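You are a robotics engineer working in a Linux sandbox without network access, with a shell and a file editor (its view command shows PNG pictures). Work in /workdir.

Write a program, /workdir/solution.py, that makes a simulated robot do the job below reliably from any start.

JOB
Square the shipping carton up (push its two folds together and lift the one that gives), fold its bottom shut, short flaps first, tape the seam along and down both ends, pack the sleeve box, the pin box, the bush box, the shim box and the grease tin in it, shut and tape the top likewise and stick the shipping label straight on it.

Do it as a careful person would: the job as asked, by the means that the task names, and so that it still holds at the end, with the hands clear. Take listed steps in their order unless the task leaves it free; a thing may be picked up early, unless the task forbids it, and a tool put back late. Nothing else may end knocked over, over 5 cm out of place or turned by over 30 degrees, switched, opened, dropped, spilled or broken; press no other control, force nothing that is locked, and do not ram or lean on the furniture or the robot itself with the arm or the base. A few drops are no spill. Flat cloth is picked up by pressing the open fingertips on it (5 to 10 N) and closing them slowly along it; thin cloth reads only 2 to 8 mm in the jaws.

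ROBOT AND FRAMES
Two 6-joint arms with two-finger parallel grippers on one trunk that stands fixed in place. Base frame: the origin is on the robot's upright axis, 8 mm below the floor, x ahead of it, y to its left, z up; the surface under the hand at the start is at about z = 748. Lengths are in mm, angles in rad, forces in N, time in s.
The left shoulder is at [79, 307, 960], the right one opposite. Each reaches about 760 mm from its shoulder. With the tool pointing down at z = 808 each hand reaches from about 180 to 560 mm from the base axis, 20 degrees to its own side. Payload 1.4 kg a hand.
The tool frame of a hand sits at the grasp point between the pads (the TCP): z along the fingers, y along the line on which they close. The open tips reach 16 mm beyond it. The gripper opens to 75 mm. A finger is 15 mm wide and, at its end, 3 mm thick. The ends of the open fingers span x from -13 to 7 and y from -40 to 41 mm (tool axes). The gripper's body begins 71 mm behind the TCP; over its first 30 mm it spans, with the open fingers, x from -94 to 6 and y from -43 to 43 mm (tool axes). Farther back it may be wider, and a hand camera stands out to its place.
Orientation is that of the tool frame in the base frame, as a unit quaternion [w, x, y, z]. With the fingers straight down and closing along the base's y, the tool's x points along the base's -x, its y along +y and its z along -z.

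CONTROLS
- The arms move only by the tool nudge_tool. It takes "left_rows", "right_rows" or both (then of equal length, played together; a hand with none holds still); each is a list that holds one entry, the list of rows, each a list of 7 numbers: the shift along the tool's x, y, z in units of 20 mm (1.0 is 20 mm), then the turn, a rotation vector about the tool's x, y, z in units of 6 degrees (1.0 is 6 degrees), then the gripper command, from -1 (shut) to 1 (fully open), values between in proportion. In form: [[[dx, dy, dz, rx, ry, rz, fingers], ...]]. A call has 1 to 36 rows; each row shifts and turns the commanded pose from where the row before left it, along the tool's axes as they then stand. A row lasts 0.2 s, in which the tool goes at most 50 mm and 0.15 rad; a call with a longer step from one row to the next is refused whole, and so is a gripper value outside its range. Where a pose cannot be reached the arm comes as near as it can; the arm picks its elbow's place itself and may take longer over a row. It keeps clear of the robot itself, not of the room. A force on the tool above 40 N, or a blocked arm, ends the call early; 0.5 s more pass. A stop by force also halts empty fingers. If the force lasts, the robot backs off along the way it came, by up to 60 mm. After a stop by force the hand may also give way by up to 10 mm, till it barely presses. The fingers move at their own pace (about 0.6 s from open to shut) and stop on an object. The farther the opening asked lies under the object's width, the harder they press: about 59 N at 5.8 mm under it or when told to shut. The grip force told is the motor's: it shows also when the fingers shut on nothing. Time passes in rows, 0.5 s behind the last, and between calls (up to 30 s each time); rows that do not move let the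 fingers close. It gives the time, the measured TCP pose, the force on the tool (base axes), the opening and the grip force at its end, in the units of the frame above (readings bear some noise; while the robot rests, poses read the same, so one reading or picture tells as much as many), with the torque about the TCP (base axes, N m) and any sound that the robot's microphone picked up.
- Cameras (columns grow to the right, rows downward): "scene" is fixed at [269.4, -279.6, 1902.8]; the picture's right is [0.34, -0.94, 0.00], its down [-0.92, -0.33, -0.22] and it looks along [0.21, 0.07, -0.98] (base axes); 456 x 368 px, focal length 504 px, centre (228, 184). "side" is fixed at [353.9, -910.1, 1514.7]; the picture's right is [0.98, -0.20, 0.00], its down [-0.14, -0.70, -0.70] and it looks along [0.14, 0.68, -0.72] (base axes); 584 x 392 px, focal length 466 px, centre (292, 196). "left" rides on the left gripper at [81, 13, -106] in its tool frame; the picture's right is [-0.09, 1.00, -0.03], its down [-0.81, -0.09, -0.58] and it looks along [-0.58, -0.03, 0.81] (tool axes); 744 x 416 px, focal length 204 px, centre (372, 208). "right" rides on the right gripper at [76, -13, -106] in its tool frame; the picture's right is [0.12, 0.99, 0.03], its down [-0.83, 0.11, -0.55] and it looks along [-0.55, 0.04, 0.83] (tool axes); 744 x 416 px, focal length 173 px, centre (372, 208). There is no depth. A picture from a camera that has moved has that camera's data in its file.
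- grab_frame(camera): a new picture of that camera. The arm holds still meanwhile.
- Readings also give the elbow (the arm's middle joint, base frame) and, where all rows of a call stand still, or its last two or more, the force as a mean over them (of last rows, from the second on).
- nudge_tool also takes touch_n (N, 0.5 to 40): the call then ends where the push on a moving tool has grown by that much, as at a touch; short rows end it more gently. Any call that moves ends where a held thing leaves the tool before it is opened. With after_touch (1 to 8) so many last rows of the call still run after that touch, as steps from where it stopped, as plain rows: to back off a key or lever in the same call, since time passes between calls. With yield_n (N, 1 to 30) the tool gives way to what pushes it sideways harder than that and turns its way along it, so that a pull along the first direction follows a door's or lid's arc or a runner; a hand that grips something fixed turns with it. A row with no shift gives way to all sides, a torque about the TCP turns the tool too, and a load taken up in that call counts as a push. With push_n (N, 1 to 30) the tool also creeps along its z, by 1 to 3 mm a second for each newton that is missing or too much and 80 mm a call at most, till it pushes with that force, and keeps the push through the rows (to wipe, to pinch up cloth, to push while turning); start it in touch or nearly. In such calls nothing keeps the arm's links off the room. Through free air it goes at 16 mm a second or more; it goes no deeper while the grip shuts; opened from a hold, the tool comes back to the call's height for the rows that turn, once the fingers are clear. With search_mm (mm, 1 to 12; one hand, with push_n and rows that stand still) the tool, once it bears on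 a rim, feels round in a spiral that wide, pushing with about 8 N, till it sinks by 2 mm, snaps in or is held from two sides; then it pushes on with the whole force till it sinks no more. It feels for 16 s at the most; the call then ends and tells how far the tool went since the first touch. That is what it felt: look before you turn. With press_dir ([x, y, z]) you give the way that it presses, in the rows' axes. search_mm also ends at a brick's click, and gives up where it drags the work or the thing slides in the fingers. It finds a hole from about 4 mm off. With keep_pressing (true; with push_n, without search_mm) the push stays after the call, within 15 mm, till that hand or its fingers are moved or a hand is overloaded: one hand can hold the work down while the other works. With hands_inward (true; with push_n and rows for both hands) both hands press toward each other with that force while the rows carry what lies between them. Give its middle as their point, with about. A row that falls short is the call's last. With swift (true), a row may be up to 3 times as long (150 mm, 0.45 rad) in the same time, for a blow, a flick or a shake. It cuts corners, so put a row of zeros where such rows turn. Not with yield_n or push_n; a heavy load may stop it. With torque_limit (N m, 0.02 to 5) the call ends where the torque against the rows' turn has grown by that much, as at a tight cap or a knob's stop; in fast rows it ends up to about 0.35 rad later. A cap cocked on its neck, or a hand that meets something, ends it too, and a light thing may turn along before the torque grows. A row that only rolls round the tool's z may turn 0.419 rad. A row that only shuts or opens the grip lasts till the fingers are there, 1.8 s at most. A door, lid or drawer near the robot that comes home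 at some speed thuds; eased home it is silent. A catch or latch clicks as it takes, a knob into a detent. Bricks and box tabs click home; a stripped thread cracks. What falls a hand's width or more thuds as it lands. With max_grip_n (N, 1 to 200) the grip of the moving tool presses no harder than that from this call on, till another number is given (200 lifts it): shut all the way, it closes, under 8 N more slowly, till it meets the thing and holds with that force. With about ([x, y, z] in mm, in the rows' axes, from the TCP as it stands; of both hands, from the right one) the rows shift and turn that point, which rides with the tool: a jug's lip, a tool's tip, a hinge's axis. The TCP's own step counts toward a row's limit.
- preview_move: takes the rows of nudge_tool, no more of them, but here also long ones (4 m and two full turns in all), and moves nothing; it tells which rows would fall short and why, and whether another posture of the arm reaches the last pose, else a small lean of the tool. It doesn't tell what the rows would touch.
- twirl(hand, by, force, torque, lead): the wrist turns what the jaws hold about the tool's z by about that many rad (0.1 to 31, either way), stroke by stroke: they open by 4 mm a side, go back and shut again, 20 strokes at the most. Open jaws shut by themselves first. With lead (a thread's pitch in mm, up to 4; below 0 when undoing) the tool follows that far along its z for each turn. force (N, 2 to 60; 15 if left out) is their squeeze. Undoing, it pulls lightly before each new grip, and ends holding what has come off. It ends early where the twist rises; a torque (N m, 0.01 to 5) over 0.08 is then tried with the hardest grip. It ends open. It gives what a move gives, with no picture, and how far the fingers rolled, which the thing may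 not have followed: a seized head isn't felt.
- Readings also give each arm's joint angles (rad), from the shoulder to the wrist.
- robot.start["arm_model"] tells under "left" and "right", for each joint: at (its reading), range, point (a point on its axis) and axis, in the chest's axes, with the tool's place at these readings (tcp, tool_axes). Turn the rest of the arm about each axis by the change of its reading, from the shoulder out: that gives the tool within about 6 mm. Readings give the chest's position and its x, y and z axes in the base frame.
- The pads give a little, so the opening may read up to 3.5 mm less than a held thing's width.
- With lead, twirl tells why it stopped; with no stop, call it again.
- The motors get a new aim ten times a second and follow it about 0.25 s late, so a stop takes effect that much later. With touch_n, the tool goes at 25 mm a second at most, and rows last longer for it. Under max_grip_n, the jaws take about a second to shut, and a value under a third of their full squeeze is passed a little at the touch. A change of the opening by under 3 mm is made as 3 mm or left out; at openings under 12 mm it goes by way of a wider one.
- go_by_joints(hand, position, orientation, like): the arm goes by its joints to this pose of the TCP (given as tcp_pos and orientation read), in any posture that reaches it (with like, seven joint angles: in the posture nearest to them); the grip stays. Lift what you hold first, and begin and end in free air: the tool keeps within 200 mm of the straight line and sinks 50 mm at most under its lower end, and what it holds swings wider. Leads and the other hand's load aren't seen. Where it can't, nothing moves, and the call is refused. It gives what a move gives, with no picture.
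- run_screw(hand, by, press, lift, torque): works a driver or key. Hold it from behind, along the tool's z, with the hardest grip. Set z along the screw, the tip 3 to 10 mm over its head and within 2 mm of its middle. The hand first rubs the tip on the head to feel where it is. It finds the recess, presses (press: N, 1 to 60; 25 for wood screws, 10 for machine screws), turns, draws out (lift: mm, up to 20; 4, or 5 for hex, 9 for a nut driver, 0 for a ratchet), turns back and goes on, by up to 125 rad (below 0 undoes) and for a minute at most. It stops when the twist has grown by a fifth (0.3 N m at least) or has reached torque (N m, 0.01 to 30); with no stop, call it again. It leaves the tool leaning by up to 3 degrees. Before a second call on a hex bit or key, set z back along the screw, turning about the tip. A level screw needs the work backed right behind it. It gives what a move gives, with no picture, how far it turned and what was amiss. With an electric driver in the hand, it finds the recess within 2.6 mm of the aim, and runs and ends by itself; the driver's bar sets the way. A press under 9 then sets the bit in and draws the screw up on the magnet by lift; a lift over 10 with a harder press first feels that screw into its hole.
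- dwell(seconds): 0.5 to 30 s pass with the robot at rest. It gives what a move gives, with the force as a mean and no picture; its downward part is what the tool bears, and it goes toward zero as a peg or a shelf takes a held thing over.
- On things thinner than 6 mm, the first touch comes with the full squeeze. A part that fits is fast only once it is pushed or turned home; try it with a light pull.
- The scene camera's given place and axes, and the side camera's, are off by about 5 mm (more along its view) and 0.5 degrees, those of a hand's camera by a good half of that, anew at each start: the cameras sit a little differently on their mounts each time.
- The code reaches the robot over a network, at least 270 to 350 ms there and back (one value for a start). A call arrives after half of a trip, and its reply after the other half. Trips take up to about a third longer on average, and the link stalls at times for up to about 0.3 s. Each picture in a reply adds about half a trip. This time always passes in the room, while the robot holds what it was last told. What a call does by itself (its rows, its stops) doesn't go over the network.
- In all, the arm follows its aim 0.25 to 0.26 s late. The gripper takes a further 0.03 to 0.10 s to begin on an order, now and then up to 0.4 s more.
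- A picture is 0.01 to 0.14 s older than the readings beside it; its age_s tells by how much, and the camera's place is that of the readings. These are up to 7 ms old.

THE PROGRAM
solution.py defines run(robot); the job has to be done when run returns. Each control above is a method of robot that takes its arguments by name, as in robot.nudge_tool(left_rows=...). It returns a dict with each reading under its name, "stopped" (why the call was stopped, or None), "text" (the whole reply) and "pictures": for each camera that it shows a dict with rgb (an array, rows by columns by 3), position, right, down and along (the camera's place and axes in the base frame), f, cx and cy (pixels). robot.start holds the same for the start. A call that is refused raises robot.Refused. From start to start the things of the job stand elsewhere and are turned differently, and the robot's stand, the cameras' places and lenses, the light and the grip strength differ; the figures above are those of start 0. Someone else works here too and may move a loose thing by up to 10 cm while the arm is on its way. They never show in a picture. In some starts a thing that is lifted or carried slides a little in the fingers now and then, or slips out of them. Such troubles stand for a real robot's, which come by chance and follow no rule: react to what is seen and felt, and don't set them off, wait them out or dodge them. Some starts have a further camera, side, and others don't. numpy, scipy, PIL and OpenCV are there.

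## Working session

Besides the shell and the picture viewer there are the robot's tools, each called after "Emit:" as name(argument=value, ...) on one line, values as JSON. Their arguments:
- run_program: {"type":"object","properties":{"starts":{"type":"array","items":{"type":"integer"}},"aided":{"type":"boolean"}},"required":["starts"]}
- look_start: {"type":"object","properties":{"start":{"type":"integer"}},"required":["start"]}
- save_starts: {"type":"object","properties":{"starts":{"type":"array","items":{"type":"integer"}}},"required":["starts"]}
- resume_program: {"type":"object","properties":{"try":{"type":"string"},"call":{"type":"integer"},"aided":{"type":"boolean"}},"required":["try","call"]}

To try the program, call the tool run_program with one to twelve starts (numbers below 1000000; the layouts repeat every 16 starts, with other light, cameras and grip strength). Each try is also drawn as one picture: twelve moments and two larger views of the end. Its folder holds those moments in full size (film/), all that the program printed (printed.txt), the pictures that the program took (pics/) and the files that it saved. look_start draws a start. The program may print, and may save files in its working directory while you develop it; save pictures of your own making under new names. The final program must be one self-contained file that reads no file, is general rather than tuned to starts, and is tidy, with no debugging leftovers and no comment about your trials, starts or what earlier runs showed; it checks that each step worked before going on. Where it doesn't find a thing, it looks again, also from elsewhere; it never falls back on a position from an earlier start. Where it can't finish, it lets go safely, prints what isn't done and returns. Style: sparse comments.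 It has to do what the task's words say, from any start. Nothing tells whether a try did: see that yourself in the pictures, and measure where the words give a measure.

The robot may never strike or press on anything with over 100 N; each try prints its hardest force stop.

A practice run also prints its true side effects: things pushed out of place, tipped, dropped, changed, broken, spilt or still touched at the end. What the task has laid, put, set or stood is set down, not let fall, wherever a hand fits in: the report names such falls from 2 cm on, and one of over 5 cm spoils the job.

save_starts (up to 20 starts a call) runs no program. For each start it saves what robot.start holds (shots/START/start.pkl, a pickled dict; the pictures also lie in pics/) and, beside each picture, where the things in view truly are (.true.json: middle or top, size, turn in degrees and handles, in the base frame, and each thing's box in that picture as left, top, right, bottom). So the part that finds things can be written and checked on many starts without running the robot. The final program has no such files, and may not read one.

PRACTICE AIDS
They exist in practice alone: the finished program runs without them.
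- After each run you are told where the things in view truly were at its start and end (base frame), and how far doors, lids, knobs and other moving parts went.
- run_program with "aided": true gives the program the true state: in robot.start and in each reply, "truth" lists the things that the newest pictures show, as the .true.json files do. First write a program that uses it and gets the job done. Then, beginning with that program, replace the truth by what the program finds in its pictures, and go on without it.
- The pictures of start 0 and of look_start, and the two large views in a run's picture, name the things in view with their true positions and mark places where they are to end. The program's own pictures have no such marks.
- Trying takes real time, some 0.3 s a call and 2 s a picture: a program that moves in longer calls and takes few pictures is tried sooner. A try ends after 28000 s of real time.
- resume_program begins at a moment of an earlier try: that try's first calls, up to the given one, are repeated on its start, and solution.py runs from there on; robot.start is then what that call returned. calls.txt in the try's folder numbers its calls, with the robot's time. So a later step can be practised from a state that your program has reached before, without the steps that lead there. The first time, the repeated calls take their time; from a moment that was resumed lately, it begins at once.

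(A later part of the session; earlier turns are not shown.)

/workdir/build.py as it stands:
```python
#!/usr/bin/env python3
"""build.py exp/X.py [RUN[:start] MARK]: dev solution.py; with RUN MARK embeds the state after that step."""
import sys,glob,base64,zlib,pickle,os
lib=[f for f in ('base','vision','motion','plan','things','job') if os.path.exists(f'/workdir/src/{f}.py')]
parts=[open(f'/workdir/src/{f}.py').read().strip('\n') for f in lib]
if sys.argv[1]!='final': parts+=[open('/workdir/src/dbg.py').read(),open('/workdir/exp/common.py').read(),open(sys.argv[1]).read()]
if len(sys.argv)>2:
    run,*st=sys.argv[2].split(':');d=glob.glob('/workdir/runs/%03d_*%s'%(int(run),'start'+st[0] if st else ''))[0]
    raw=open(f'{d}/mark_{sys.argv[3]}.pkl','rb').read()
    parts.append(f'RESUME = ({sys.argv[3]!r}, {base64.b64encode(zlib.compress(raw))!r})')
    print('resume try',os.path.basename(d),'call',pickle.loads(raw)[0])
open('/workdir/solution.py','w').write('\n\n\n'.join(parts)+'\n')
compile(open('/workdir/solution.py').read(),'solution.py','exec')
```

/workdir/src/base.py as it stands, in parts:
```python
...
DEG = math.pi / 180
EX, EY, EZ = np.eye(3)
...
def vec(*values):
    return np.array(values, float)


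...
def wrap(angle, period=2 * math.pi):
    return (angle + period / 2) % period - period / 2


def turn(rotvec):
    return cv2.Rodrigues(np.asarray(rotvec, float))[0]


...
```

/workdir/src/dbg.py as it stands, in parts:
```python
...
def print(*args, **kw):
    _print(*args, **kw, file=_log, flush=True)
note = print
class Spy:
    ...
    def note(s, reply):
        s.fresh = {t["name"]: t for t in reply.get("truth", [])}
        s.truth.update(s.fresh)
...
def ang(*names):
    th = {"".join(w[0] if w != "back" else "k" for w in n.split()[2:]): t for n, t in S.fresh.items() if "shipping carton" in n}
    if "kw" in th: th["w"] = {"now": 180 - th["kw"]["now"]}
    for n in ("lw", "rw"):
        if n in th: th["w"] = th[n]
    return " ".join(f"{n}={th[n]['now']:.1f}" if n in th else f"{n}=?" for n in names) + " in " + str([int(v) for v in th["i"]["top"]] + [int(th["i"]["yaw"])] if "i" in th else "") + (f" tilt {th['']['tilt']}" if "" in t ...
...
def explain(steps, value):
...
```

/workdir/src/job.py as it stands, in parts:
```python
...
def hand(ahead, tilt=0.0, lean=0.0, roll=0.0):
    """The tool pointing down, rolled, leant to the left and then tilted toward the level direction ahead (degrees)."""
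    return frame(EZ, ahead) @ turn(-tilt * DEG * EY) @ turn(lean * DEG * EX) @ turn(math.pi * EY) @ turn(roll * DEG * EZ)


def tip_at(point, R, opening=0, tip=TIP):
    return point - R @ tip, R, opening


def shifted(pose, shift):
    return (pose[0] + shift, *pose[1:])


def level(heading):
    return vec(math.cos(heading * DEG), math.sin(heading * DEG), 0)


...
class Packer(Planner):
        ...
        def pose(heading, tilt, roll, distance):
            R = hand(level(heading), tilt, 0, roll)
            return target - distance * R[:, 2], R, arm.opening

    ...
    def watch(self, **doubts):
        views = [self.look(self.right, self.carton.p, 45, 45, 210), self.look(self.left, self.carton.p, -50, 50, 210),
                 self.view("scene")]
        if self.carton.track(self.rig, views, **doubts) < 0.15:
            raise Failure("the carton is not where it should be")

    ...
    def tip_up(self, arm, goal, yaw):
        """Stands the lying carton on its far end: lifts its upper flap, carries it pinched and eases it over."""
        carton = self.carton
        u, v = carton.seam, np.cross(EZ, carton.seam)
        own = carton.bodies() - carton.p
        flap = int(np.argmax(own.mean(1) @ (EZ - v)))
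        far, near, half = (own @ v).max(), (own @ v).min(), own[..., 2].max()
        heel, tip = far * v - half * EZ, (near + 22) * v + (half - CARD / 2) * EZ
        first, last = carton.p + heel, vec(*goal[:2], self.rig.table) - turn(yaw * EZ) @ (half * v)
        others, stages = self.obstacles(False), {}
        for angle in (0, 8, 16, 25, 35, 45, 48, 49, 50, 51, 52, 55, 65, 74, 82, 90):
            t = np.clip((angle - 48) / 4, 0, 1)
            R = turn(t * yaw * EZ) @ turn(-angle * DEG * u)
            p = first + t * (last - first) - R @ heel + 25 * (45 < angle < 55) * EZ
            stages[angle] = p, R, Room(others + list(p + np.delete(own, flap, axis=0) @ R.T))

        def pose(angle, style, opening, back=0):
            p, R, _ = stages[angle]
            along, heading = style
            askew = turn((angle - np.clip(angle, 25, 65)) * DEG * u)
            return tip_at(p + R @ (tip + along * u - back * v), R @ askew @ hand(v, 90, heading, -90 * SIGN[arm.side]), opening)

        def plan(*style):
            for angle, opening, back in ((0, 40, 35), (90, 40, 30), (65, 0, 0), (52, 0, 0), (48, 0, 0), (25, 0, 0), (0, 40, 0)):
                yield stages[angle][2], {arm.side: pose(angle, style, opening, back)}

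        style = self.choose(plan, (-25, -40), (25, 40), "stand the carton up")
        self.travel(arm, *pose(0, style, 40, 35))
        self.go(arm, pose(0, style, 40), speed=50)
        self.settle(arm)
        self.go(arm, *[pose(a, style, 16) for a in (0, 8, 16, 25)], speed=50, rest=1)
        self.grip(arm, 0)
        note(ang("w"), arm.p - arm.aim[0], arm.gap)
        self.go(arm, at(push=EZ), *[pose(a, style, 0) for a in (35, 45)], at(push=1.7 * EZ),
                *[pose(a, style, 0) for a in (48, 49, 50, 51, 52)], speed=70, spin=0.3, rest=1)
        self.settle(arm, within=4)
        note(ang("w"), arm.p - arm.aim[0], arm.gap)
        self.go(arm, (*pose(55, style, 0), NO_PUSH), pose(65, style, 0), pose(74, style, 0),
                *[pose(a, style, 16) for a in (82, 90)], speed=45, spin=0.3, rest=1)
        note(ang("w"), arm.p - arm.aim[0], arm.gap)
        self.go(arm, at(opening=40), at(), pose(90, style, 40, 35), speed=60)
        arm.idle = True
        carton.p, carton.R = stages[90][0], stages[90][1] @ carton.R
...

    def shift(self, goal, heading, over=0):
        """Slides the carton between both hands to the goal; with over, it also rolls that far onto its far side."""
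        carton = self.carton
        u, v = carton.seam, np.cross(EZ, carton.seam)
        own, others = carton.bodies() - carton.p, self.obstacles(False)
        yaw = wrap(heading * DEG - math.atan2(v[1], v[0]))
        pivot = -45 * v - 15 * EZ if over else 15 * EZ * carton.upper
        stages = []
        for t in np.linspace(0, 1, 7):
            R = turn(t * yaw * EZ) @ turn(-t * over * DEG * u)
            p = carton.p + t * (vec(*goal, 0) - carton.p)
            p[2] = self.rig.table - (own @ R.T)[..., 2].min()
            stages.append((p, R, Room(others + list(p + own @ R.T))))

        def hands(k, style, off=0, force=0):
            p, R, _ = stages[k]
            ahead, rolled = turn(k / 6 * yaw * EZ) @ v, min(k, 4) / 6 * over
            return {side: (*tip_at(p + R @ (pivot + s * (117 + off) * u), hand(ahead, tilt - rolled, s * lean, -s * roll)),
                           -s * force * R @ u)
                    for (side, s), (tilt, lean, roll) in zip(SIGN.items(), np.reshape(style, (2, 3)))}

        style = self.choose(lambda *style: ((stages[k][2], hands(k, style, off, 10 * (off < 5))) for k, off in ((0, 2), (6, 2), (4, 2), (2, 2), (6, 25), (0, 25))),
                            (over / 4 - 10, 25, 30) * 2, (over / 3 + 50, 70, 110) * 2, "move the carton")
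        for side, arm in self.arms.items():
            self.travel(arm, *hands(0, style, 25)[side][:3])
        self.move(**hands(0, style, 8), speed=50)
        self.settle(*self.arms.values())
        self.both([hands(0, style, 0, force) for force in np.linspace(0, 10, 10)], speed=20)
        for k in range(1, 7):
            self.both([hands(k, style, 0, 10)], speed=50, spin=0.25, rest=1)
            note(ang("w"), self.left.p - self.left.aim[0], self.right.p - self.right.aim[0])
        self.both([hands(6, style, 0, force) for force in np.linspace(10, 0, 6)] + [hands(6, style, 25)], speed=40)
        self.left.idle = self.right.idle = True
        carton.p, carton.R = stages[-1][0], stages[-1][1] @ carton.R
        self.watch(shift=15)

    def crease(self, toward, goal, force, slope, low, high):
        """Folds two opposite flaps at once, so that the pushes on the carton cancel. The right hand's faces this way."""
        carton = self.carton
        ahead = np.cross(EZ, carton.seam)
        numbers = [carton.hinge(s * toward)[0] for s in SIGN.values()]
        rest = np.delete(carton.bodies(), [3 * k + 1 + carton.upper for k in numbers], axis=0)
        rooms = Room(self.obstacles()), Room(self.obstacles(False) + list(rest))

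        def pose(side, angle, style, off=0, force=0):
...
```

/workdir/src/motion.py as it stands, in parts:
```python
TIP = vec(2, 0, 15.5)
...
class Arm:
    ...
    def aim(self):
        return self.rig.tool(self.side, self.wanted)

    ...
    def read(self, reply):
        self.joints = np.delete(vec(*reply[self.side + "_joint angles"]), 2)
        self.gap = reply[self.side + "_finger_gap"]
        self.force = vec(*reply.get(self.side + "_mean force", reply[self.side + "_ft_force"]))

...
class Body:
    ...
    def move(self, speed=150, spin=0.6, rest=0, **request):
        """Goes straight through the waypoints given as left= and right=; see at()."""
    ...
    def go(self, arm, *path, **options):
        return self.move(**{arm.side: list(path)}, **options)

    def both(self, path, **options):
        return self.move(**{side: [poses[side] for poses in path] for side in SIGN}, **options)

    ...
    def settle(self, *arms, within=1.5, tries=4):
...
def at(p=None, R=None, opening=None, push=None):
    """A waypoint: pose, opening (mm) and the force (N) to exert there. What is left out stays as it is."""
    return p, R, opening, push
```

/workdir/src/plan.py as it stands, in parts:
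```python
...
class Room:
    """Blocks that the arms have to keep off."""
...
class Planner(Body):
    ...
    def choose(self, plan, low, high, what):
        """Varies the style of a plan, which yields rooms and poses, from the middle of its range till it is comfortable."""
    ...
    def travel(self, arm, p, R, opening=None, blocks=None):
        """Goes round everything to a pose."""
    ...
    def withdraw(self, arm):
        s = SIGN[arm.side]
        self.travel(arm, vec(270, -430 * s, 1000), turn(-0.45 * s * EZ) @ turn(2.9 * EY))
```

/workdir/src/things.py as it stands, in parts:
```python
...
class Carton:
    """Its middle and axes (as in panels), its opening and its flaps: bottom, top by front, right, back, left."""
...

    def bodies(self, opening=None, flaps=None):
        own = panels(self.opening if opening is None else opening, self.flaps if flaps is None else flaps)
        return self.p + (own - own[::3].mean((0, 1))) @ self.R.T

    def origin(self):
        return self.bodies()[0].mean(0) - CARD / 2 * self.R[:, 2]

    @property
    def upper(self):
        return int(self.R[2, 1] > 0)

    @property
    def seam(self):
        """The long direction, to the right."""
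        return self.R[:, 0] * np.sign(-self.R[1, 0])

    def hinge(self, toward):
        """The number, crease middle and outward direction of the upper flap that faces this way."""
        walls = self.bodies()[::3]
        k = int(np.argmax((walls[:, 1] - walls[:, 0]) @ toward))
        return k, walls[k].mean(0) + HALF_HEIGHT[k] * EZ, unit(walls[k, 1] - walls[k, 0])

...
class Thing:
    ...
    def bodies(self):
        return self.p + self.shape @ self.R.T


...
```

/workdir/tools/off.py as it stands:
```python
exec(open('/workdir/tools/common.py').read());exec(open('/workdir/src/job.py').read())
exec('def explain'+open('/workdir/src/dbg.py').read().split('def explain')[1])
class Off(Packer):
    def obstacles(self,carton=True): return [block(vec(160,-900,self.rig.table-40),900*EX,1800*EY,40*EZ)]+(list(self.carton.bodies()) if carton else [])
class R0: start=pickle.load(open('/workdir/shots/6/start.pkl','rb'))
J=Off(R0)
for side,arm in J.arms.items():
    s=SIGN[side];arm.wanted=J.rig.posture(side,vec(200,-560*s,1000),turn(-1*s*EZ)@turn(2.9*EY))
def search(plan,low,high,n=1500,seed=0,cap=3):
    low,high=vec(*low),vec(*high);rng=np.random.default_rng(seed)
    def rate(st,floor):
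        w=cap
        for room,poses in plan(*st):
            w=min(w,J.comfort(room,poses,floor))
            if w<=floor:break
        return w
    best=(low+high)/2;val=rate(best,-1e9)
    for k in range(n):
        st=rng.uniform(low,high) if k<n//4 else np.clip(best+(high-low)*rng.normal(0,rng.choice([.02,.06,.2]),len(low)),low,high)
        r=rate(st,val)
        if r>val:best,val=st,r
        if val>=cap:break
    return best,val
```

```bash
cd /workdir && python3 - <<'E'
s=open('src/job.py').read()
a=s.index("    def shift(self");b=s.index("    def crease(self")
s=s[:a]+'''    def shift(self, goal, heading, over=0):
        """Slides the carton to the goal between both hands; with over, the left pads then turn it that far in the air."""
        carton = self.carton
        u, v = carton.seam, np.cross(EZ, carton.seam)
        middle = carton.p + (38 * carton.R[:, 1] if over else 18 * EZ * carton.upper)
        own, others = carton.bodies() - middle, self.obstacles(False)
        yaw = wrap(heading * DEG - math.atan2(v[1], v[0]))
        stages = []
        course = [(t, 0, 0) for t in np.linspace(0, 1, 5)]
        for t, angle, up in course + ([(1, a, 18) for a in np.linspace(0, over, 13)] + [(1, over, 0)] if over else []):
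            R = turn(t * yaw * EZ) @ turn(angle * DEG * u)
            p = middle + t * (vec(*goal, 0) - middle)
            p[2] = self.rig.table + up - (own @ R.T)[..., 2].min()
            stages.append((p, R, Room(others + list(p + own @ R.T)), t, up))

        def hands(k, style, off=0, force=7):
            p, R, _, t, up = stages[k]
            pitch, tilt, lean, roll, follow = style
            pads = R @ hand(u, 90, 0, -over / 2) @ turn(pitch * DEG * EY)
            prop = turn(follow * (t - 0.5) * yaw * EZ + yaw / 2 * EZ) @ hand(v, tilt, lean, -roll)
            lift = 0.9 * EZ * (up > 0)
            return {"left": (*tip_at(p - (115 + off) * R @ u, pads, 66), lift + force * R @ u),
                    "right": (*tip_at(p + (117 + off) * R @ u, prop), lift - force * R @ u)}

        def plan(*style):
            for k in (-1, *range(0, len(stages) - 1, 2)):
                yield stages[k][2], hands(k, style)
            for k in (0, -1):
                yield stages[k][2], hands(k, style, 25, 0)

        style = self.choose(plan, (-15 if over else 10, 0, 25, 0, 0), (18 if over else 45, 70, 70, 110, 1), "move the carton")
        for side, arm in self.arms.items():
            self.travel(arm, *hands(0, style, 25)[side][:3])
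        self.move(**hands(0, style, 8, 0), speed=50)
        self.settle(*self.arms.values())
        self.both([hands(0, style, 0, force) for force in range(8)], speed=20)
        for k in range(1, len(stages)):
            self.both([hands(k, style)], speed=50, spin=0.3, rest=1)
            note(ang("w"), self.left.p - self.left.aim[0], self.right.p - self.right.aim[0])
        self.both([hands(-1, style, 0, force) for force in range(7, -1, -1)] + [hands(-1, style, 25, 0)], speed=40)
        self.left.idle = self.right.idle = True
        p, R = stages[-1][:2]
        carton.p, carton.R = p + R @ (carton.p - middle), R @ carton.R
        self.watch(shift=15)
        note(ang("w"))

'''+s[b:]
open('src/job.py','w').write(s)
E
cat > exp/g5.py <<'E'
class Job(Common):
    def over(self):
        self.shift((450, -170), 12, 180)
STEPS = ["back", "over"]
E
./build.py exp/g5.py 65 back && ./dry.py 6 v | grep -v "^w=\|^look\|^track"; sed -i 's/12, 180/12, -180/' exp/g5.py; ./build.py exp/g5.py 65 back && ./dry.py 6 v | grep -v "^w=\|^look\|^track"
```

```text
resume try 065_start6 call 244
dry 0 calls 0 s
move the carton [-5.6 40.2 41.5 38.9  0.5] -2.05 899 -2.61 10l strain | -2.56 11l strain | -2.05 7l strain

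Failure: there is no room to move the carton
resume try 065_start6 call 244
dry 0 calls 0 s
move the carton [-6.8 40.7 42.6 41.7  0.5] -2.32 899 -2.63 10l strain | -2.32 2l strain | -2.31 6l strain

Failure: there is no room to move the carton
```

```bash
cd /workdir && cat > tools/lathemap.py <<'E'
exec(open('/workdir/tools/off.py').read())
import sys
class Done(Exception): pass
def choose(plan,low,high,what):
    b,v=search(plan,low,high,300,cap=1);raise Done(v,explain(plan(*b),v).split('|')[0][5:],b)
J.choose=choose
for over in (int(sys.argv[1]),):
  for h in (-20,-5,10):
    print('over',over,'ahead',h)
    for x in (380,430,480):
        out=[]
        for y in (-280,-220,-160,-100):
            u=level(h-90);c=J.carton=Carton(vec(x,y,740+124.5),np.column_stack([u,-EZ,np.cross(u,-EZ)]));c.opening=90*DEG;c.flaps[0]=90*DEG
            try: J.shift((x,y),h,over)
            except Done as e: out.append('%5.2f%-12s'%(e.args[0],e.args[1][:11]))
        print(x,*out,flush=True)
E
export OMP_NUM_THREADS=1; (python3 tools/lathemap.py 180 > /tmp/m0 & python3 tools/lathemap.py -180 > /tmp/m1; wait); cat /tmp/m0 /tmp/m1
```

```text
over 180 ahead -20
380  0.5910l J5        0.2811l J5       -0.77 9r ball[-6  -10.532 10l strai 
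430 -0.07 7l ball[88   0.1410l J5       -9.386 10l strai  -15.022 10l strai 
480 -6.37 1l strain   -4.77 1l strain   -19.700 7l strain  -19.577 6l strain 
over 180 ahead -5
380  0.0311l J4       -0.49 11l strain  -1.30 11l strain  -1.98 11l strain 
430  0.4411l J4        0.127l ball[88,  -0.22 11l strain  -0.79 11l strain 
480  0.87              0.5611l J4        0.3411l J4        0.1311l J4      
over 180 ahead 10
380 -0.66 11l strain  -1.76 11l strain  -2.80 11l strain  -3.73 11l strain 
430 -0.16 11l strain  -0.82 11l strain  -1.68 11l strain  -2.41 11l strain 
480  0.2411l J4       -0.12 11l strain  -0.60 11l strain  -1.20 11l strain 
over -180 ahead -20
380  0.5911l J5        0.2810l J5       -0.77 4r ball[-6  -10.521 11l strai 
430 -0.05 0l strain    0.1411l J5       -9.350 11l strai  -14.999 11l strai 
480 -6.31 0l strain   -4.71 0l strain   -19.700 6l strain  -19.577 7l strain 
over -180 ahead -5
380  0.0210l J4       -0.51 10l strain  -1.32 10l strain  -2.00 10l strain 
430  0.4310l J4        0.1110l J4       -0.23 10l strain  -0.81 10l strain 
480  0.86              0.5610l J4        0.3310l J4        0.1210l J4      
over -180 ahead 10
380 -0.67 10l strain  -1.78 10l strain  -2.81 10l strain  -3.74 10l strain 
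430 -0.17 10l strain  -0.83 10l strain  -1.70 10r strain  -2.43 10l strain 
480  0.2410l J4       -0.13 10l strain  -0.62 10l strain  -1.22 10l strain 
```

```bash
cd /workdir && python3 - <<'E'
s=open('src/job.py').read()
a=s.index("    def shift(self");b=s.index("    def crease(self")
s=s[:a]+'''    def shift(self, goal, heading, squeeze=6):
        """Slides the standing carton between both hands."""
        carton = self.carton
        u, v = carton.seam, carton.ahead
        own, others = carton.bodies() - carton.p, self.obstacles(False)
        yaw = wrap(heading * DEG - math.atan2(v[1], v[0]))
        stages = [(carton.p + t * (vec(*goal, carton.p[2]) - carton.p), turn(t * yaw * EZ)) for t in np.linspace(0, 1, 5)]
        rooms = [Room(others + list(p + own @ R.T)) for p, R in stages]

        def hands(k, style, off=0, force=squeeze):
            p, R = stages[k]
            pitch, tilt, lean, roll, follow, up = style
            prop = turn((0.5 + follow * (k / 4 - 0.5)) * yaw * EZ) @ hand(v, tilt, lean, -roll)
            return {"left": (*tip_at(p - (116 + off) * R @ u + up * EZ, R @ hand(u, pitch), 66), force * R @ u),
                    "right": (*tip_at(p + (117 + off) * R @ u + up * EZ, prop), -force * R @ u)}

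        def plan(*style):
            for k, off in ((0, 0), (4, 0), (2, 0), (0, 25), (4, 25)):
                yield rooms[k], hands(k, style, off, squeeze * (not off))

        style = self.choose(plan, (50, 0, 25, 0, 0, -30), (80, 70, 70, 110, 1, 20), "move the carton")
        for side, arm in self.arms.items():
            self.travel(arm, *hands(0, style, 25)[side][:3])
        self.move(**hands(0, style, 8, 0), speed=50)
        self.settle(*self.arms.values())
        self.both([hands(0, style, 0, force) for force in range(squeeze + 1)], speed=20)
        self.both([hands(k, style) for k in range(1, 5)], speed=50, spin=0.3, rest=2)
        note(ang("w"), self.left.p - self.left.aim[0], self.right.p - self.right.aim[0])
        self.both([hands(4, style, 0, force) for force in range(squeeze, -1, -1)] + [hands(4, style, 25, 0)], speed=40)
        self.left.idle = self.right.idle = True
        carton.p, carton.R = stages[-1][0], stages[-1][1] @ carton.R
        self.watch(shift=15)

    def lay_over(self):
        """Rolls the empty carton onto its far side, while the left hand keeps it from sliding."""
        carton, left, right = self.carton, self.left, self.right
        u, v = carton.seam, carton.ahead
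        heel = vec(*carton.p[:2], self.rig.table) + 79 * v
        own, others = carton.bodies() - heel, self.obstacles(False)
        rooms = {a: Room(others + list(heel + own @ turn(-a * DEG * u).T)) for a in (0, 18, 48)}

        def stop(heading, tilt, roll, off=6):
            return tip_at(heel - 90 * u + off * v + 25 * EZ, hand(turn(heading * DEG * EZ) @ u, tilt, 0, roll))

        def push(angle, tilt, off=-8):
            point = heel - off * v + turn(-angle * DEG * u) @ (155 * EZ - 160 * v - 45 * u)
            return tip_at(point, hand(v, tilt - angle / 3), 70)

        def plan(*style):
            yield rooms[0], {"left": stop(*style[:3]), "right": push(0, style[3], 20)}
            yield rooms[18], {"left": stop(*style[:3], 18), "right": push(18, style[3], 0)}
            yield rooms[48], {"right": push(48, style[3], 0)}

        style = self.choose(plan, (-45, 35, -60, 50), (0, 70, 60, 80), "roll the carton over")
        self.travel(left, *stop(*style[:3], 18))
        self.go(left, stop(*style[:3]), speed=30)
        self.travel(right, *push(0, style[3], 20))
        self.settle(left, right)
        self.go(right, push(0, style[3]), push(9, style[3]), push(18, style[3]), speed=30, rest=1)
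        note(ang("w"), self.left.p - self.left.aim[0], self.right.p - self.right.aim[0])
        self.go(left, stop(*style[:3], 25), shifted(stop(*style[:3], 35), 50 * EZ - 70 * u), speed=60)
        note(ang("w"))
        self.go(right, *[push(a, style[3]) for a in (28, 38, 48)], speed=30, rest=3)
        note(ang("w"))
        self.go(right, at(right.aim[0] + 30 * EZ))
        left.idle = right.idle = True
        R = turn(-math.pi / 2 * u)
        carton.p, carton.R = heel + R @ (carton.p - heel), R @ carton.R
        self.watch(shift=20)

'''+s[b:]
s=s.replace('''        for angle in (0, 8, 16, 25, 35, 45, 48, 49, 50, 51, 52, 55, 65, 74, 82, 90):
            t = np.clip((angle - 48) / 4, 0, 1)''','''        for angle in (0, 8, 16, 25, 32, 37, 42, 47, 52, 55, 65, 74, 82, 90):
            t = np.clip((angle - 32) / 20, 0, 1)''').replace("25 * (45 < angle < 55)","25 * (25 < angle < 55)").replace("(48, 0, 0), (25, 0, 0)","(32, 0, 0), (25, 0, 0)")
s=s.replace('''at(push=EZ), *[pose(a, style, 0) for a in (35, 45)], at(push=1.7 * EZ),
                *[pose(a, style, 0) for a in (48, 49, 50, 51, 52)],''','''at(push=1.7 * EZ), *[pose(a, style, 0) for a in (32, 37, 42, 47, 52)],''')
s=s.replace("np.cross(EZ, carton.seam)","carton.ahead")
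open('src/job.py','w').write(s)
s=open('src/things.py').read()
s=s.replace('''    def hinge(self''','''    @property
    def ahead(self):
        return np.cross(EZ, self.seam)

    def hinge(self''')
open('src/things.py','w').write(s)
E
cat > exp/g5.py <<'E'
class Job(Common):
    def align(self):
        self.shift((440, -190), -3)
    def stand(self):
        v = self.carton.ahead
        self.withdraw(self.left); self.tip_up(self.right, vec(460, -170, 0), 8 * DEG - math.atan2(v[1], v[0]))
STEPS = ["back", "align", "lay_over", "stand"]
E
./build.py exp/g5.py 65 back && ./dry.py 6 v | grep -v "^w=\|^look\|^track"
```

```text
resume try 065_start6 call 244
dry 8 calls 27 s
move the carton [72.3 51.7 43.2  0.   0.2 -3.1] 1.0 88 
== align call 255 t 27
roll the carton over [ -2.6  68.8 -60.   62.3] 0.1 899 0.10 0l ball[4, -4, -3]@[528, -88, 783] | 0.10 1l J3 | 0.18 1l ball[88, 14, -120]@[489, 47, 772]

Failure: there is no room to roll the carton over
```

```bash
cd /workdir && python3 - <<'E'
s=open('src/job.py').read()
a=s.index("        def stop(heading");b=s.index("        self.go(right, *[push(a, style[3]) for a in (28")
s=s[:a]+'''        def weigh(angle, heading, tilt, roll, off=0, force=0):
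            R = turn(-angle * DEG * u)
            point = heel + R @ ((175 + off) * EZ - 28 * v - 75 * u)
            return *tip_at(point, hand(level(heading), tilt, 0, roll), 0, TIP + 5 * EX), -force * R[:, 2]

        def push(angle, tilt, off=-10):
            point = heel - off * (v + 0.4 * EZ) + turn(-angle * DEG * u) @ (150 * EZ - 160 * v - 35 * u)
            return tip_at(point, hand(v, tilt - angle / 3), 70)

        def plan(*style):
            yield rooms[0], {"left": weigh(0, *style[:3]), "right": push(0, style[3], 20)}
            yield rooms[18], {"left": weigh(18, *style[:3], 10), "right": push(18, style[3], 0)}
            yield rooms[48], {"right": push(48, style[3], 0)}

        style = self.choose(plan, (-75, 40, -30, 55), (-35, 70, 30, 85), "roll the carton over")
        self.travel(left, *weigh(0, *style[:3], 20)[:3])
        self.travel(right, *push(0, style[3], 20))
        self.move(left=weigh(0, *style[:3], 4), right=push(0, style[3], 4), speed=30)
        self.settle(left, right)
        self.go(left, weigh(0, *style[:3]), weigh(0, *style[:3], 0, 5), speed=20)
        for angle, force in ((0, 5), (6, 5), (12, 3), (18, 0)):
            self.move(left=weigh(angle, *style[:3], 0, force), right=push(angle, style[3]), speed=25, rest=1)
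            note(ang("w"), self.left.p - self.left.aim[0], self.right.p - self.right.aim[0])
        self.go(left, shifted(weigh(18, *style[:3], 12), -15 * u), shifted(weigh(18, *style[:3], 25), -75 * u), speed=60)
        note(ang("w"))
'''+s[b:]
open('src/job.py','w').write(s)
E
./build.py exp/g5.py 65 back && ./dry.py 6 v | grep -v "^w=\|^look\|^track"
```

```text
resume try 065_start6 call 244
dry 31 calls 97 s
move the carton [72.3 51.7 43.2  0.   0.2 -3.1] 1.0 88 
== align call 255 t 27
roll the carton over [-59.8  60.3  -5.7  62.4] 1.0 9 
== lay_over call 271 t 59
stand the carton up [0. 0.] 1.0 0 
== stand call 284 t 97

== stand call 284 t 97
```

Emit:
resume_program(try="065_start6", call=244, aided=true)

```text
start 6: the program ran to its end; ended at 681 s after 34 calls; force stops 0; side effects: none; picture: runs/069_start6/film.png
truly, at the start (base frame, mm): shipping carton middle [510.0, -92.0, 750.0], turned -80.0 degrees; sleeve box middle [406.0, 142.0, 762.0], turned -83.0 degrees; shipping carton inside top [469.0, -99.0, 826.0], turned -80.0 degrees; pin box middle [507.0, 183.0, 762.0], turned 64.0 degrees; bush box middle [390.0, 277.0, 764.0], turned 160.0 degrees; shim box middle [563.0, 117.0, 761.0], turned 174.0 degrees; grease tin middle [547.0, 291.0, 763.0], turned 33.0 degrees; shipping label middle [667.0, 138.0, 823.0], turned -92.0 degrees; shipping carton left bottom flap middle [423.0, -72.0, 756.0], turned to 0.0 degrees (shut 90.0, open 0.0); shipping carton front bottom flap middle [426.0, -107.0, 750.0], turned to 0.0 degrees (shut 90.0, open 0.0); shipping carton left wall middle [504.0, -57.0, 756.0], turned to 2.0 degrees (shut 90.0, open 0.0); shipping carton back bottom flap middle [453.0, -255.0, 759.0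], turned to 0.0 degrees (shut 90.0, open 0.0); shipping carton right bottom flap middle [463.0, -289.0, 752.0], turned to -0.0 degrees (shut 90.0, open 0.0); shipping carton back wall middle [538.0, -239.0, 759.0], turned to 178.0 degrees (shut 90.0, open 0.0); shipping carton left top flap middle [585.0, -42.0, 756.0], turned to 0.0 degrees (shut 90.0, open 0.0); shipping carton front top flap middle [595.0, -76.0, 750.0], turned to 0.0 degrees (shut 90.0, open 0.0)
truly, at the end (base frame, mm): shipping carton middle [781.0, -195.0, 882.0], turned -92.0 degrees; sleeve box middle [406.0, 142.0, 762.0], turned -83.0 degrees; shipping carton inside top [747.0, -194.0, 802.0], turned -92.0 degrees; pin box middle [507.0, 183.0, 762.0], turned 64.0 degrees; bush box middle [390.0, 277.0, 764.0], turned 160.0 degrees; shim box middle [562.0, 120.0, 761.0], turned 177.0 degrees; grease tin middle [547.0, 291.0, 763.0], turned 33.0 degrees; shipping label middle [667.0, 138.0, 823.0], turned -92.0 degrees; shipping carton left top flap middle [673.0, -81.0, 899.0], turned to 1.2 degrees (shut 90.0, open 0.0); shipping carton right top flap middle [666.0, -304.0, 899.0], turned to -0.0 degrees (shut 90.0, open 0.0); shipping carton back top flap middle [608.0, -191.0, 854.0], turned to 0.8 degrees (shut 90.0, open 0.0); shipping carton front top flap middle [727.0, -194.0, 950.0], turned to 0.9 degrees (shut 90.0, open 0.0); shipping carton left wall middle [725.0, -82.0, 834.0], turned to 89.5 degrees (shut 90.0, open 0.0); shipping carton right wall middle [717.0, -306.0, 834.0], turned to 89.5 degrees (shut 90.0, open 0.0); shipping carton back wall middle [661.0, -192.0, 787.0], turned to 90.5 degrees (shut 90.0, open 0.0); shipping carton left bottom flap middle [751.0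, -121.0, 800.0], turned to 90.0 degrees (shut 90.0, open 0.0)
truly, parts that move: shipping carton left bottom flap turns from 90 (shut) to 0 (open) degrees: 0 at the start, 0 to 91.1 on the way, 90 at the end; shipping carton front bottom flap turns from 90 (shut) to 0 (open) degrees: 0 at the start, 0 to 90.2 on the way, 90.2 at the end; shipping carton left wall turns from 90 (shut) to 0 (open) degrees: 2 at the start, 2 to 89.6 on the way, 89.5 at the end; shipping carton back bottom flap turns from 90 (shut) to 0 (open) degrees: 0 at the start, 0 to 90.3 on the way, 90.3 at the end; shipping carton right bottom flap turns from 90 (shut) to 0 (open) degrees: -0 at the start, -0 to 90.3 on the way, 90 at the end; shipping carton back wall turns from 90 (shut) to 0 (open) degrees: 178 at the start, 90.5 to 178 on the way, 90.5 at the end; shipping carton left top flap turns from 90 (shut) to 0 (open) degrees: 0 at the start, 0 to 1.3 on the way, 1.2 at the end; shipping carton front top flap turns from 90 (shut) to 0 (open) degrees: 0 at the start, 0 to 0.9 on the way, 0.9 at the end
```

```bash
cd /workdir && ./lg | cut -c1-170 | grep -v ^look; ./tx
```

```text
move the carton [72.3 51.7 43.2  0.   0.2 -3.1] 1.0 88 
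w=89.5 in [439, -189, 914, -92] tilt 90 [-3.1 -0.8 -0.9] [-3.1  2.9 -2.9]
track [ 437.1 -189.5  873.9] [-2.9  0.5  1.3] [88.8 90.  90.  90.  90.   1.2  1.  -0.2  0.4] [1.9 1.8 0.3 0.3] 0.38
== align call 258 t 640
roll the carton over [-57.7  61.9  -0.3  57.7] 1.0 13 
w=89.5 in [447, -191, 914, -91] tilt 90 [-0.  -0.1 -3. ] [-3.9 -0.7 -5.2]
w=89.5 in [464, -191, 920, -91] tilt 96 [-2.   0.1 -2.9] [-5.  -1.8 -5.5]
w=89.5 in [483, -191, 926, -91] tilt 102 [-0.8 -0.2 -1.5] [-3.7  0.1 -3.4]
w=89.5 in [503, -192, 929, -91] tilt 109 [-0.   0.7  0.6] [-2.3 -0.8 -3. ]
w=89.5 in [503, -191, 929, -91] tilt 109
w=89.5 in [747, -194, 802, -92] tilt 129
track [ 640.  -194.2  828.3] [-0.5  1.3  2.3] [89.  90.  90.  90.  90.   1.2  1.  -0.2  0.4] [20.   4.2  1.3  2.9] 0.03
Traceback (most recent call last):
  File "solution.py", line 1241, in run
    getattr(J, name)(); mark(name)
    ~~~~~~~~~~~~~~~~^^
  File "solution.py", line 1026, in lay_over
    self.watch(shift=20)
    ~~~~~~~~~~^^^^^^^^^^
  File "solution.py", line 843, in watch
    raise Failure("the carton is not where it should be")
<run_path>.Failure: the carton is not where it should be
```

```bash
cd /workdir && cat > film.py <<'E'
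#!/usr/bin/env python3
"""film.py RUN[:start] i j k...: chosen film frames -> v/m.png"""
import sys,glob,cv2,numpy as np
r,*s=sys.argv[1].split(':');d=glob.glob('/workdir/runs/%03d_*%s'%(int(r),'start'+s[0] if s else ''))[0]
f=sorted(glob.glob(d+'/film/*.png'));print([x.split('/')[-1] for x in f])
ims=[cv2.imread(f[int(i)]) for i in sys.argv[2:]]
while len(ims)%3 and len(ims)>3: ims.append(0*ims[0])
cv2.imwrite('/workdir/v/m.png',np.vstack([np.hstack(ims[i:i+3]) for i in range(0,len(ims),3)]))
E
chmod +x film.py; ./film.py 69 9 10 11; tail -12 runs/069_start6/calls.txt; tail -8 runs/069_start6/text.txt | cut -c1-200
```

```text
['00_607s.png', '01_607s.png', '02_640s.png', '03_640s.png', '04_641s.png', '05_641s.png', '06_677s.png', '07_677s.png', '08_680s.png', '09_680s.png', '10_681s.png', '11_681s.png']
267 657.6 s nudge_tool
268 659.7 s nudge_tool
269 661.8 s nudge_tool
270 663.9 s nudge_tool
271 666.7 s nudge_tool
272 672.4 s nudge_tool
273 673.5 s nudge_tool
274 676.6 s nudge_tool
275 677.0 s grab_frame
276 679.6 s nudge_tool
277 679.9 s grab_frame
278 680.5 s grab_frame
268 time_s: 659.7 | left joints allow a turn about the tool's z of: [1.92, -2.094] | right joints allow a turn about the tool's z of: [1.571, -2.618] LAG [[-3, 63, 11, 131, -2, -4], [-6, 14, -24, -2, 
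269 time_s: 661.8 | left joints allow a turn about the tool's z of: [1.92, -2.094] | right joints allow a turn about the tool's z of: [1.571, -2.618] LAG [[-3, 47, 4, 85, -14, -7], [-12, 12, -19, 2, -
270 time_s: 663.9 | left joints allow a turn about the tool's z of: [1.92, -2.094] | right joints allow a turn about the tool's z of: [1.571, -2.443] LAG [[-5, 29, -21, 19, -11, -8], [-5, 16, -25, 16,
271 time_s: 666.7 | left joints allow a turn about the tool's z of: [1.745, -2.269] LAG [[0, -30, 2, 23, -7, -12], [-5, 16, -24, 15, -5, -5]]
272 time_s: 672.4 | right joints allow a turn about the tool's z of: [1.745, -2.443] LAG [[0, -30, 2, 23, -5, -11], [-5, 23, -26, 16, -6, -5]]
273 time_s: 673.5 | right joints allow a turn about the tool's z of: [1.745, -2.443] LAG [[0, -30, 2, 23, -5, -11], [-4, 20, -22, 38, -6, -5]]
274 time_s: 676.6 | right joints allow a turn about the tool's z of: [2.967, -1.222] LAG [[0, -30, 2, 23, -5, -11], [0, 24, -1, 13, -8, 4]]
276 time_s: 679.6 | left joints allow a turn about the tool's z of: [1.92, -2.094] LAG [[-1, 26, -24, -4, -12, 2], [0, 24, -1, 13, -8, 4]]
```

View /workdir/v/m.png

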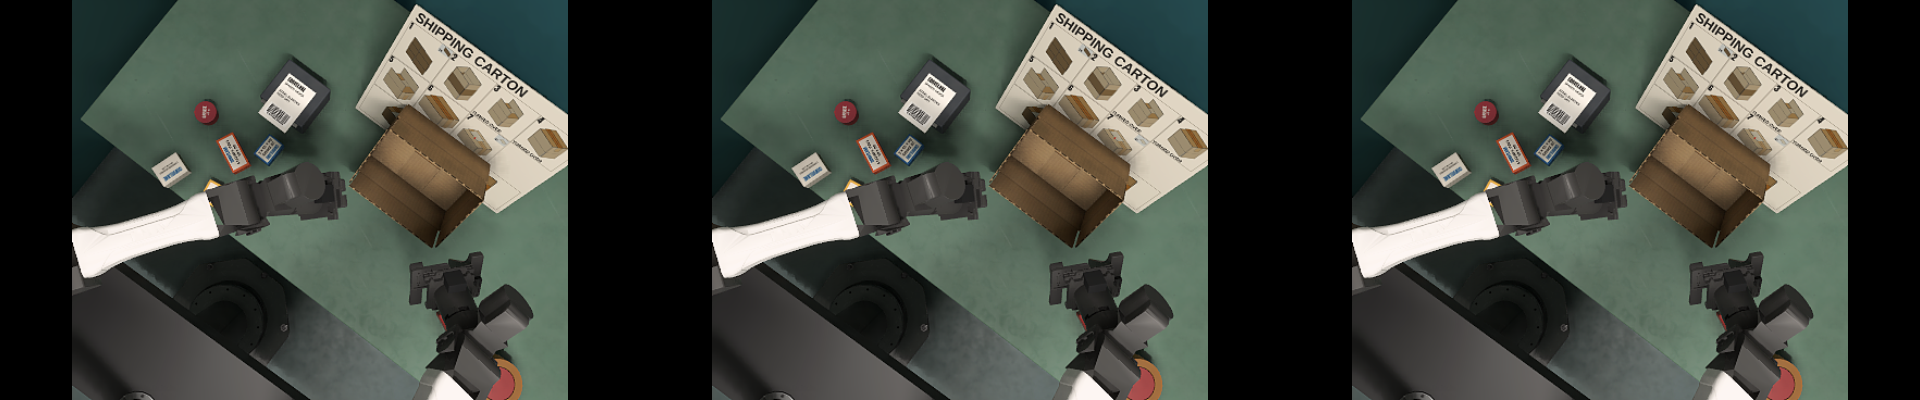

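```bash
cd /workdir && cp src/job.py /tmp/job_layover.py && python3 - <<'E'
s=open('src/job.py').read()
a=s.index("    def shift(self");b=s.index("    def crease(self")
s=s[:a]+'''    def shift(self, goal, heading, squeeze=6, over=False):
        """Slides the standing carton between both hands; with over, they then roll it onto its far side."""
        carton = self.carton
        u, v = carton.seam, carton.ahead
        held = carton.p - over * (28 * v + 8 * EZ)
        own, others = carton.bodies() - held, self.obstacles(False)
        yaw = wrap(heading * DEG - math.atan2(v[1], v[0]))
        stages = []
        for t, angle in [(t, 0) for t in np.linspace(0, 1, 5)] + over * [(1, a) for a in range(15, 91, 15)]:
            R = turn(t * yaw * EZ) @ turn(-angle * DEG * u)
            p = carton.p + t * (vec(*goal, 0) - carton.p) + R @ (held - carton.p) + 0.7 * angle * level(heading)
            p[2] = self.rig.table - (own @ R.T)[..., 2].min() + 15 * (0 < angle < 90)
            stages.append((p, R, Room(others + list(p + own @ R.T)), t, 0.8 * (0 < angle < 90) * EZ))

        def hands(k, style, off=0, force=squeeze):
            p, R, _, t, lift = stages[k]
            pitch, tilt, lean, roll, follow, up = style
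            pads = R @ turn(over * 50 * DEG * u) @ hand(u, pitch)
            prop = turn((0.5 + follow * (t - 0.5)) * yaw * EZ) @ hand(v, tilt, lean, -roll)
            p = p + (not over) * up * EZ
            return {"left": (*tip_at(p - (116 + off) * R @ u, pads, 56), lift + force * R @ u),
                    "right": (*tip_at(p + (117 + off) * R @ u, prop), lift - force * R @ u)}

        def plan(*style):
            for k in range(len(stages) - 1, -1, -2):
                yield stages[k][2], hands(k, style)
            for k in (0, -1):
                yield stages[k][2], hands(k, style, 25, 0)

        style = self.choose(plan, (66 if over else 50, 0, 25, 0, 0, -30), (80, 70, 70, 110, 1, 20), "move the carton")
        for side, arm in self.arms.items():
            self.travel(arm, *hands(0, style, 25)[side][:3])
        self.move(**hands(0, style, 8, 0), speed=50)
        self.settle(*self.arms.values())
        self.both([hands(0, style, 0, force) for force in range(squeeze + 1)], speed=20)
        for k in range(1, len(stages)):
            self.both([hands(k, style)], speed=50, spin=0.3, rest=1)
            note(ang("w"), self.left.p - self.left.aim[0], self.right.p - self.right.aim[0])
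        self.both([hands(-1, style, 0, force) for force in range(squeeze, -1, -1)] + [hands(-1, style, 25, 0)], speed=40)
        self.left.idle = self.right.idle = True
        p, R = stages[-1][:2]
        carton.p, carton.R = p + R @ (carton.p - held), R @ carton.R
        self.watch(shift=15)

'''+s[b:]
open('src/job.py','w').write(s)
E
cat > exp/g5.py <<'E'
class Job(Common):
    def align(self):
        self.shift((450, -190), 10, 7, True)
    def stand(self):
        v = self.carton.ahead
        self.withdraw(self.left); self.tip_up(self.right, vec(460, -170, 0), 8 * DEG - math.atan2(v[1], v[0]))
STEPS = ["back", "align", "stand"]
E
./build.py exp/g5.py 65 back && ./dry.py 6 v | grep -v "^w=\|^look\|^track"
cat > tools/lathemap.py <<'E'
exec(open('/workdir/tools/off.py').read())
class Done(Exception): pass
def choose(plan,low,high,what):
    b,v=search(plan,low,high,300,cap=1);raise Done(v,explain(plan(*b),v).split('|')[0][5:],b)
J.choose=choose
for h in (-5,10,25):
    print('ahead',h)
    for x in (380,430,480):
        out=[]
        for y in (-280,-220,-160,-100):
            u=level(h-90);c=J.carton=Carton(vec(x,y,740+124.5),np.column_stack([u,-EZ,np.cross(u,-EZ)]));c.opening=90*DEG;c.flaps[0]=90*DEG
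            try: J.shift((x,y),h,7,True)
            except Done as e: out.append('%5.2f%-12s'%(e.args[0],e.args[1][:11]))
        print(x,*out,flush=True)
E
python3 tools/lathemap.py
```

```text
resume try 065_start6 call 244
dry 27 calls 81 s
move the carton [ 66.   63.4  33.2   0.    0.4 -22.3] 0.19 899 0.19 6l stand | 0.61 5l stand | 0.94 5r ball[-28, 16, -58]@[496, -354, 924]
== align call 264 t 45
stand the carton up [ -2.  -20.7] 1.0 5 
== stand call 277 t 81

== stand call 277 t 81
ahead -5
380  1.00              1.00              0.94              0.760l J5       
430  1.00              0.757l J5         0.617l J3         0.430l J5       
480 -5.47 0l strain   -1.95 0l strain   -0.59 7l strain   -4.13 7l strain  
ahead 10
380  0.326l stand      0.116l stand     -0.13 6l stand    -0.37 6l stand   
430  1.00              1.00              0.94              0.696l J4       
480  1.00              1.00              1.00              0.97            
ahead 25
380 -1.18 6l stand    -1.22 6l stand    -1.26 6l stand    -1.31 6l stand   
430  0.116l stand     -0.04 6l stand    -0.24 6l stand    -0.47 6l stand   
480  1.00              1.00              1.00              0.746l J4       
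```

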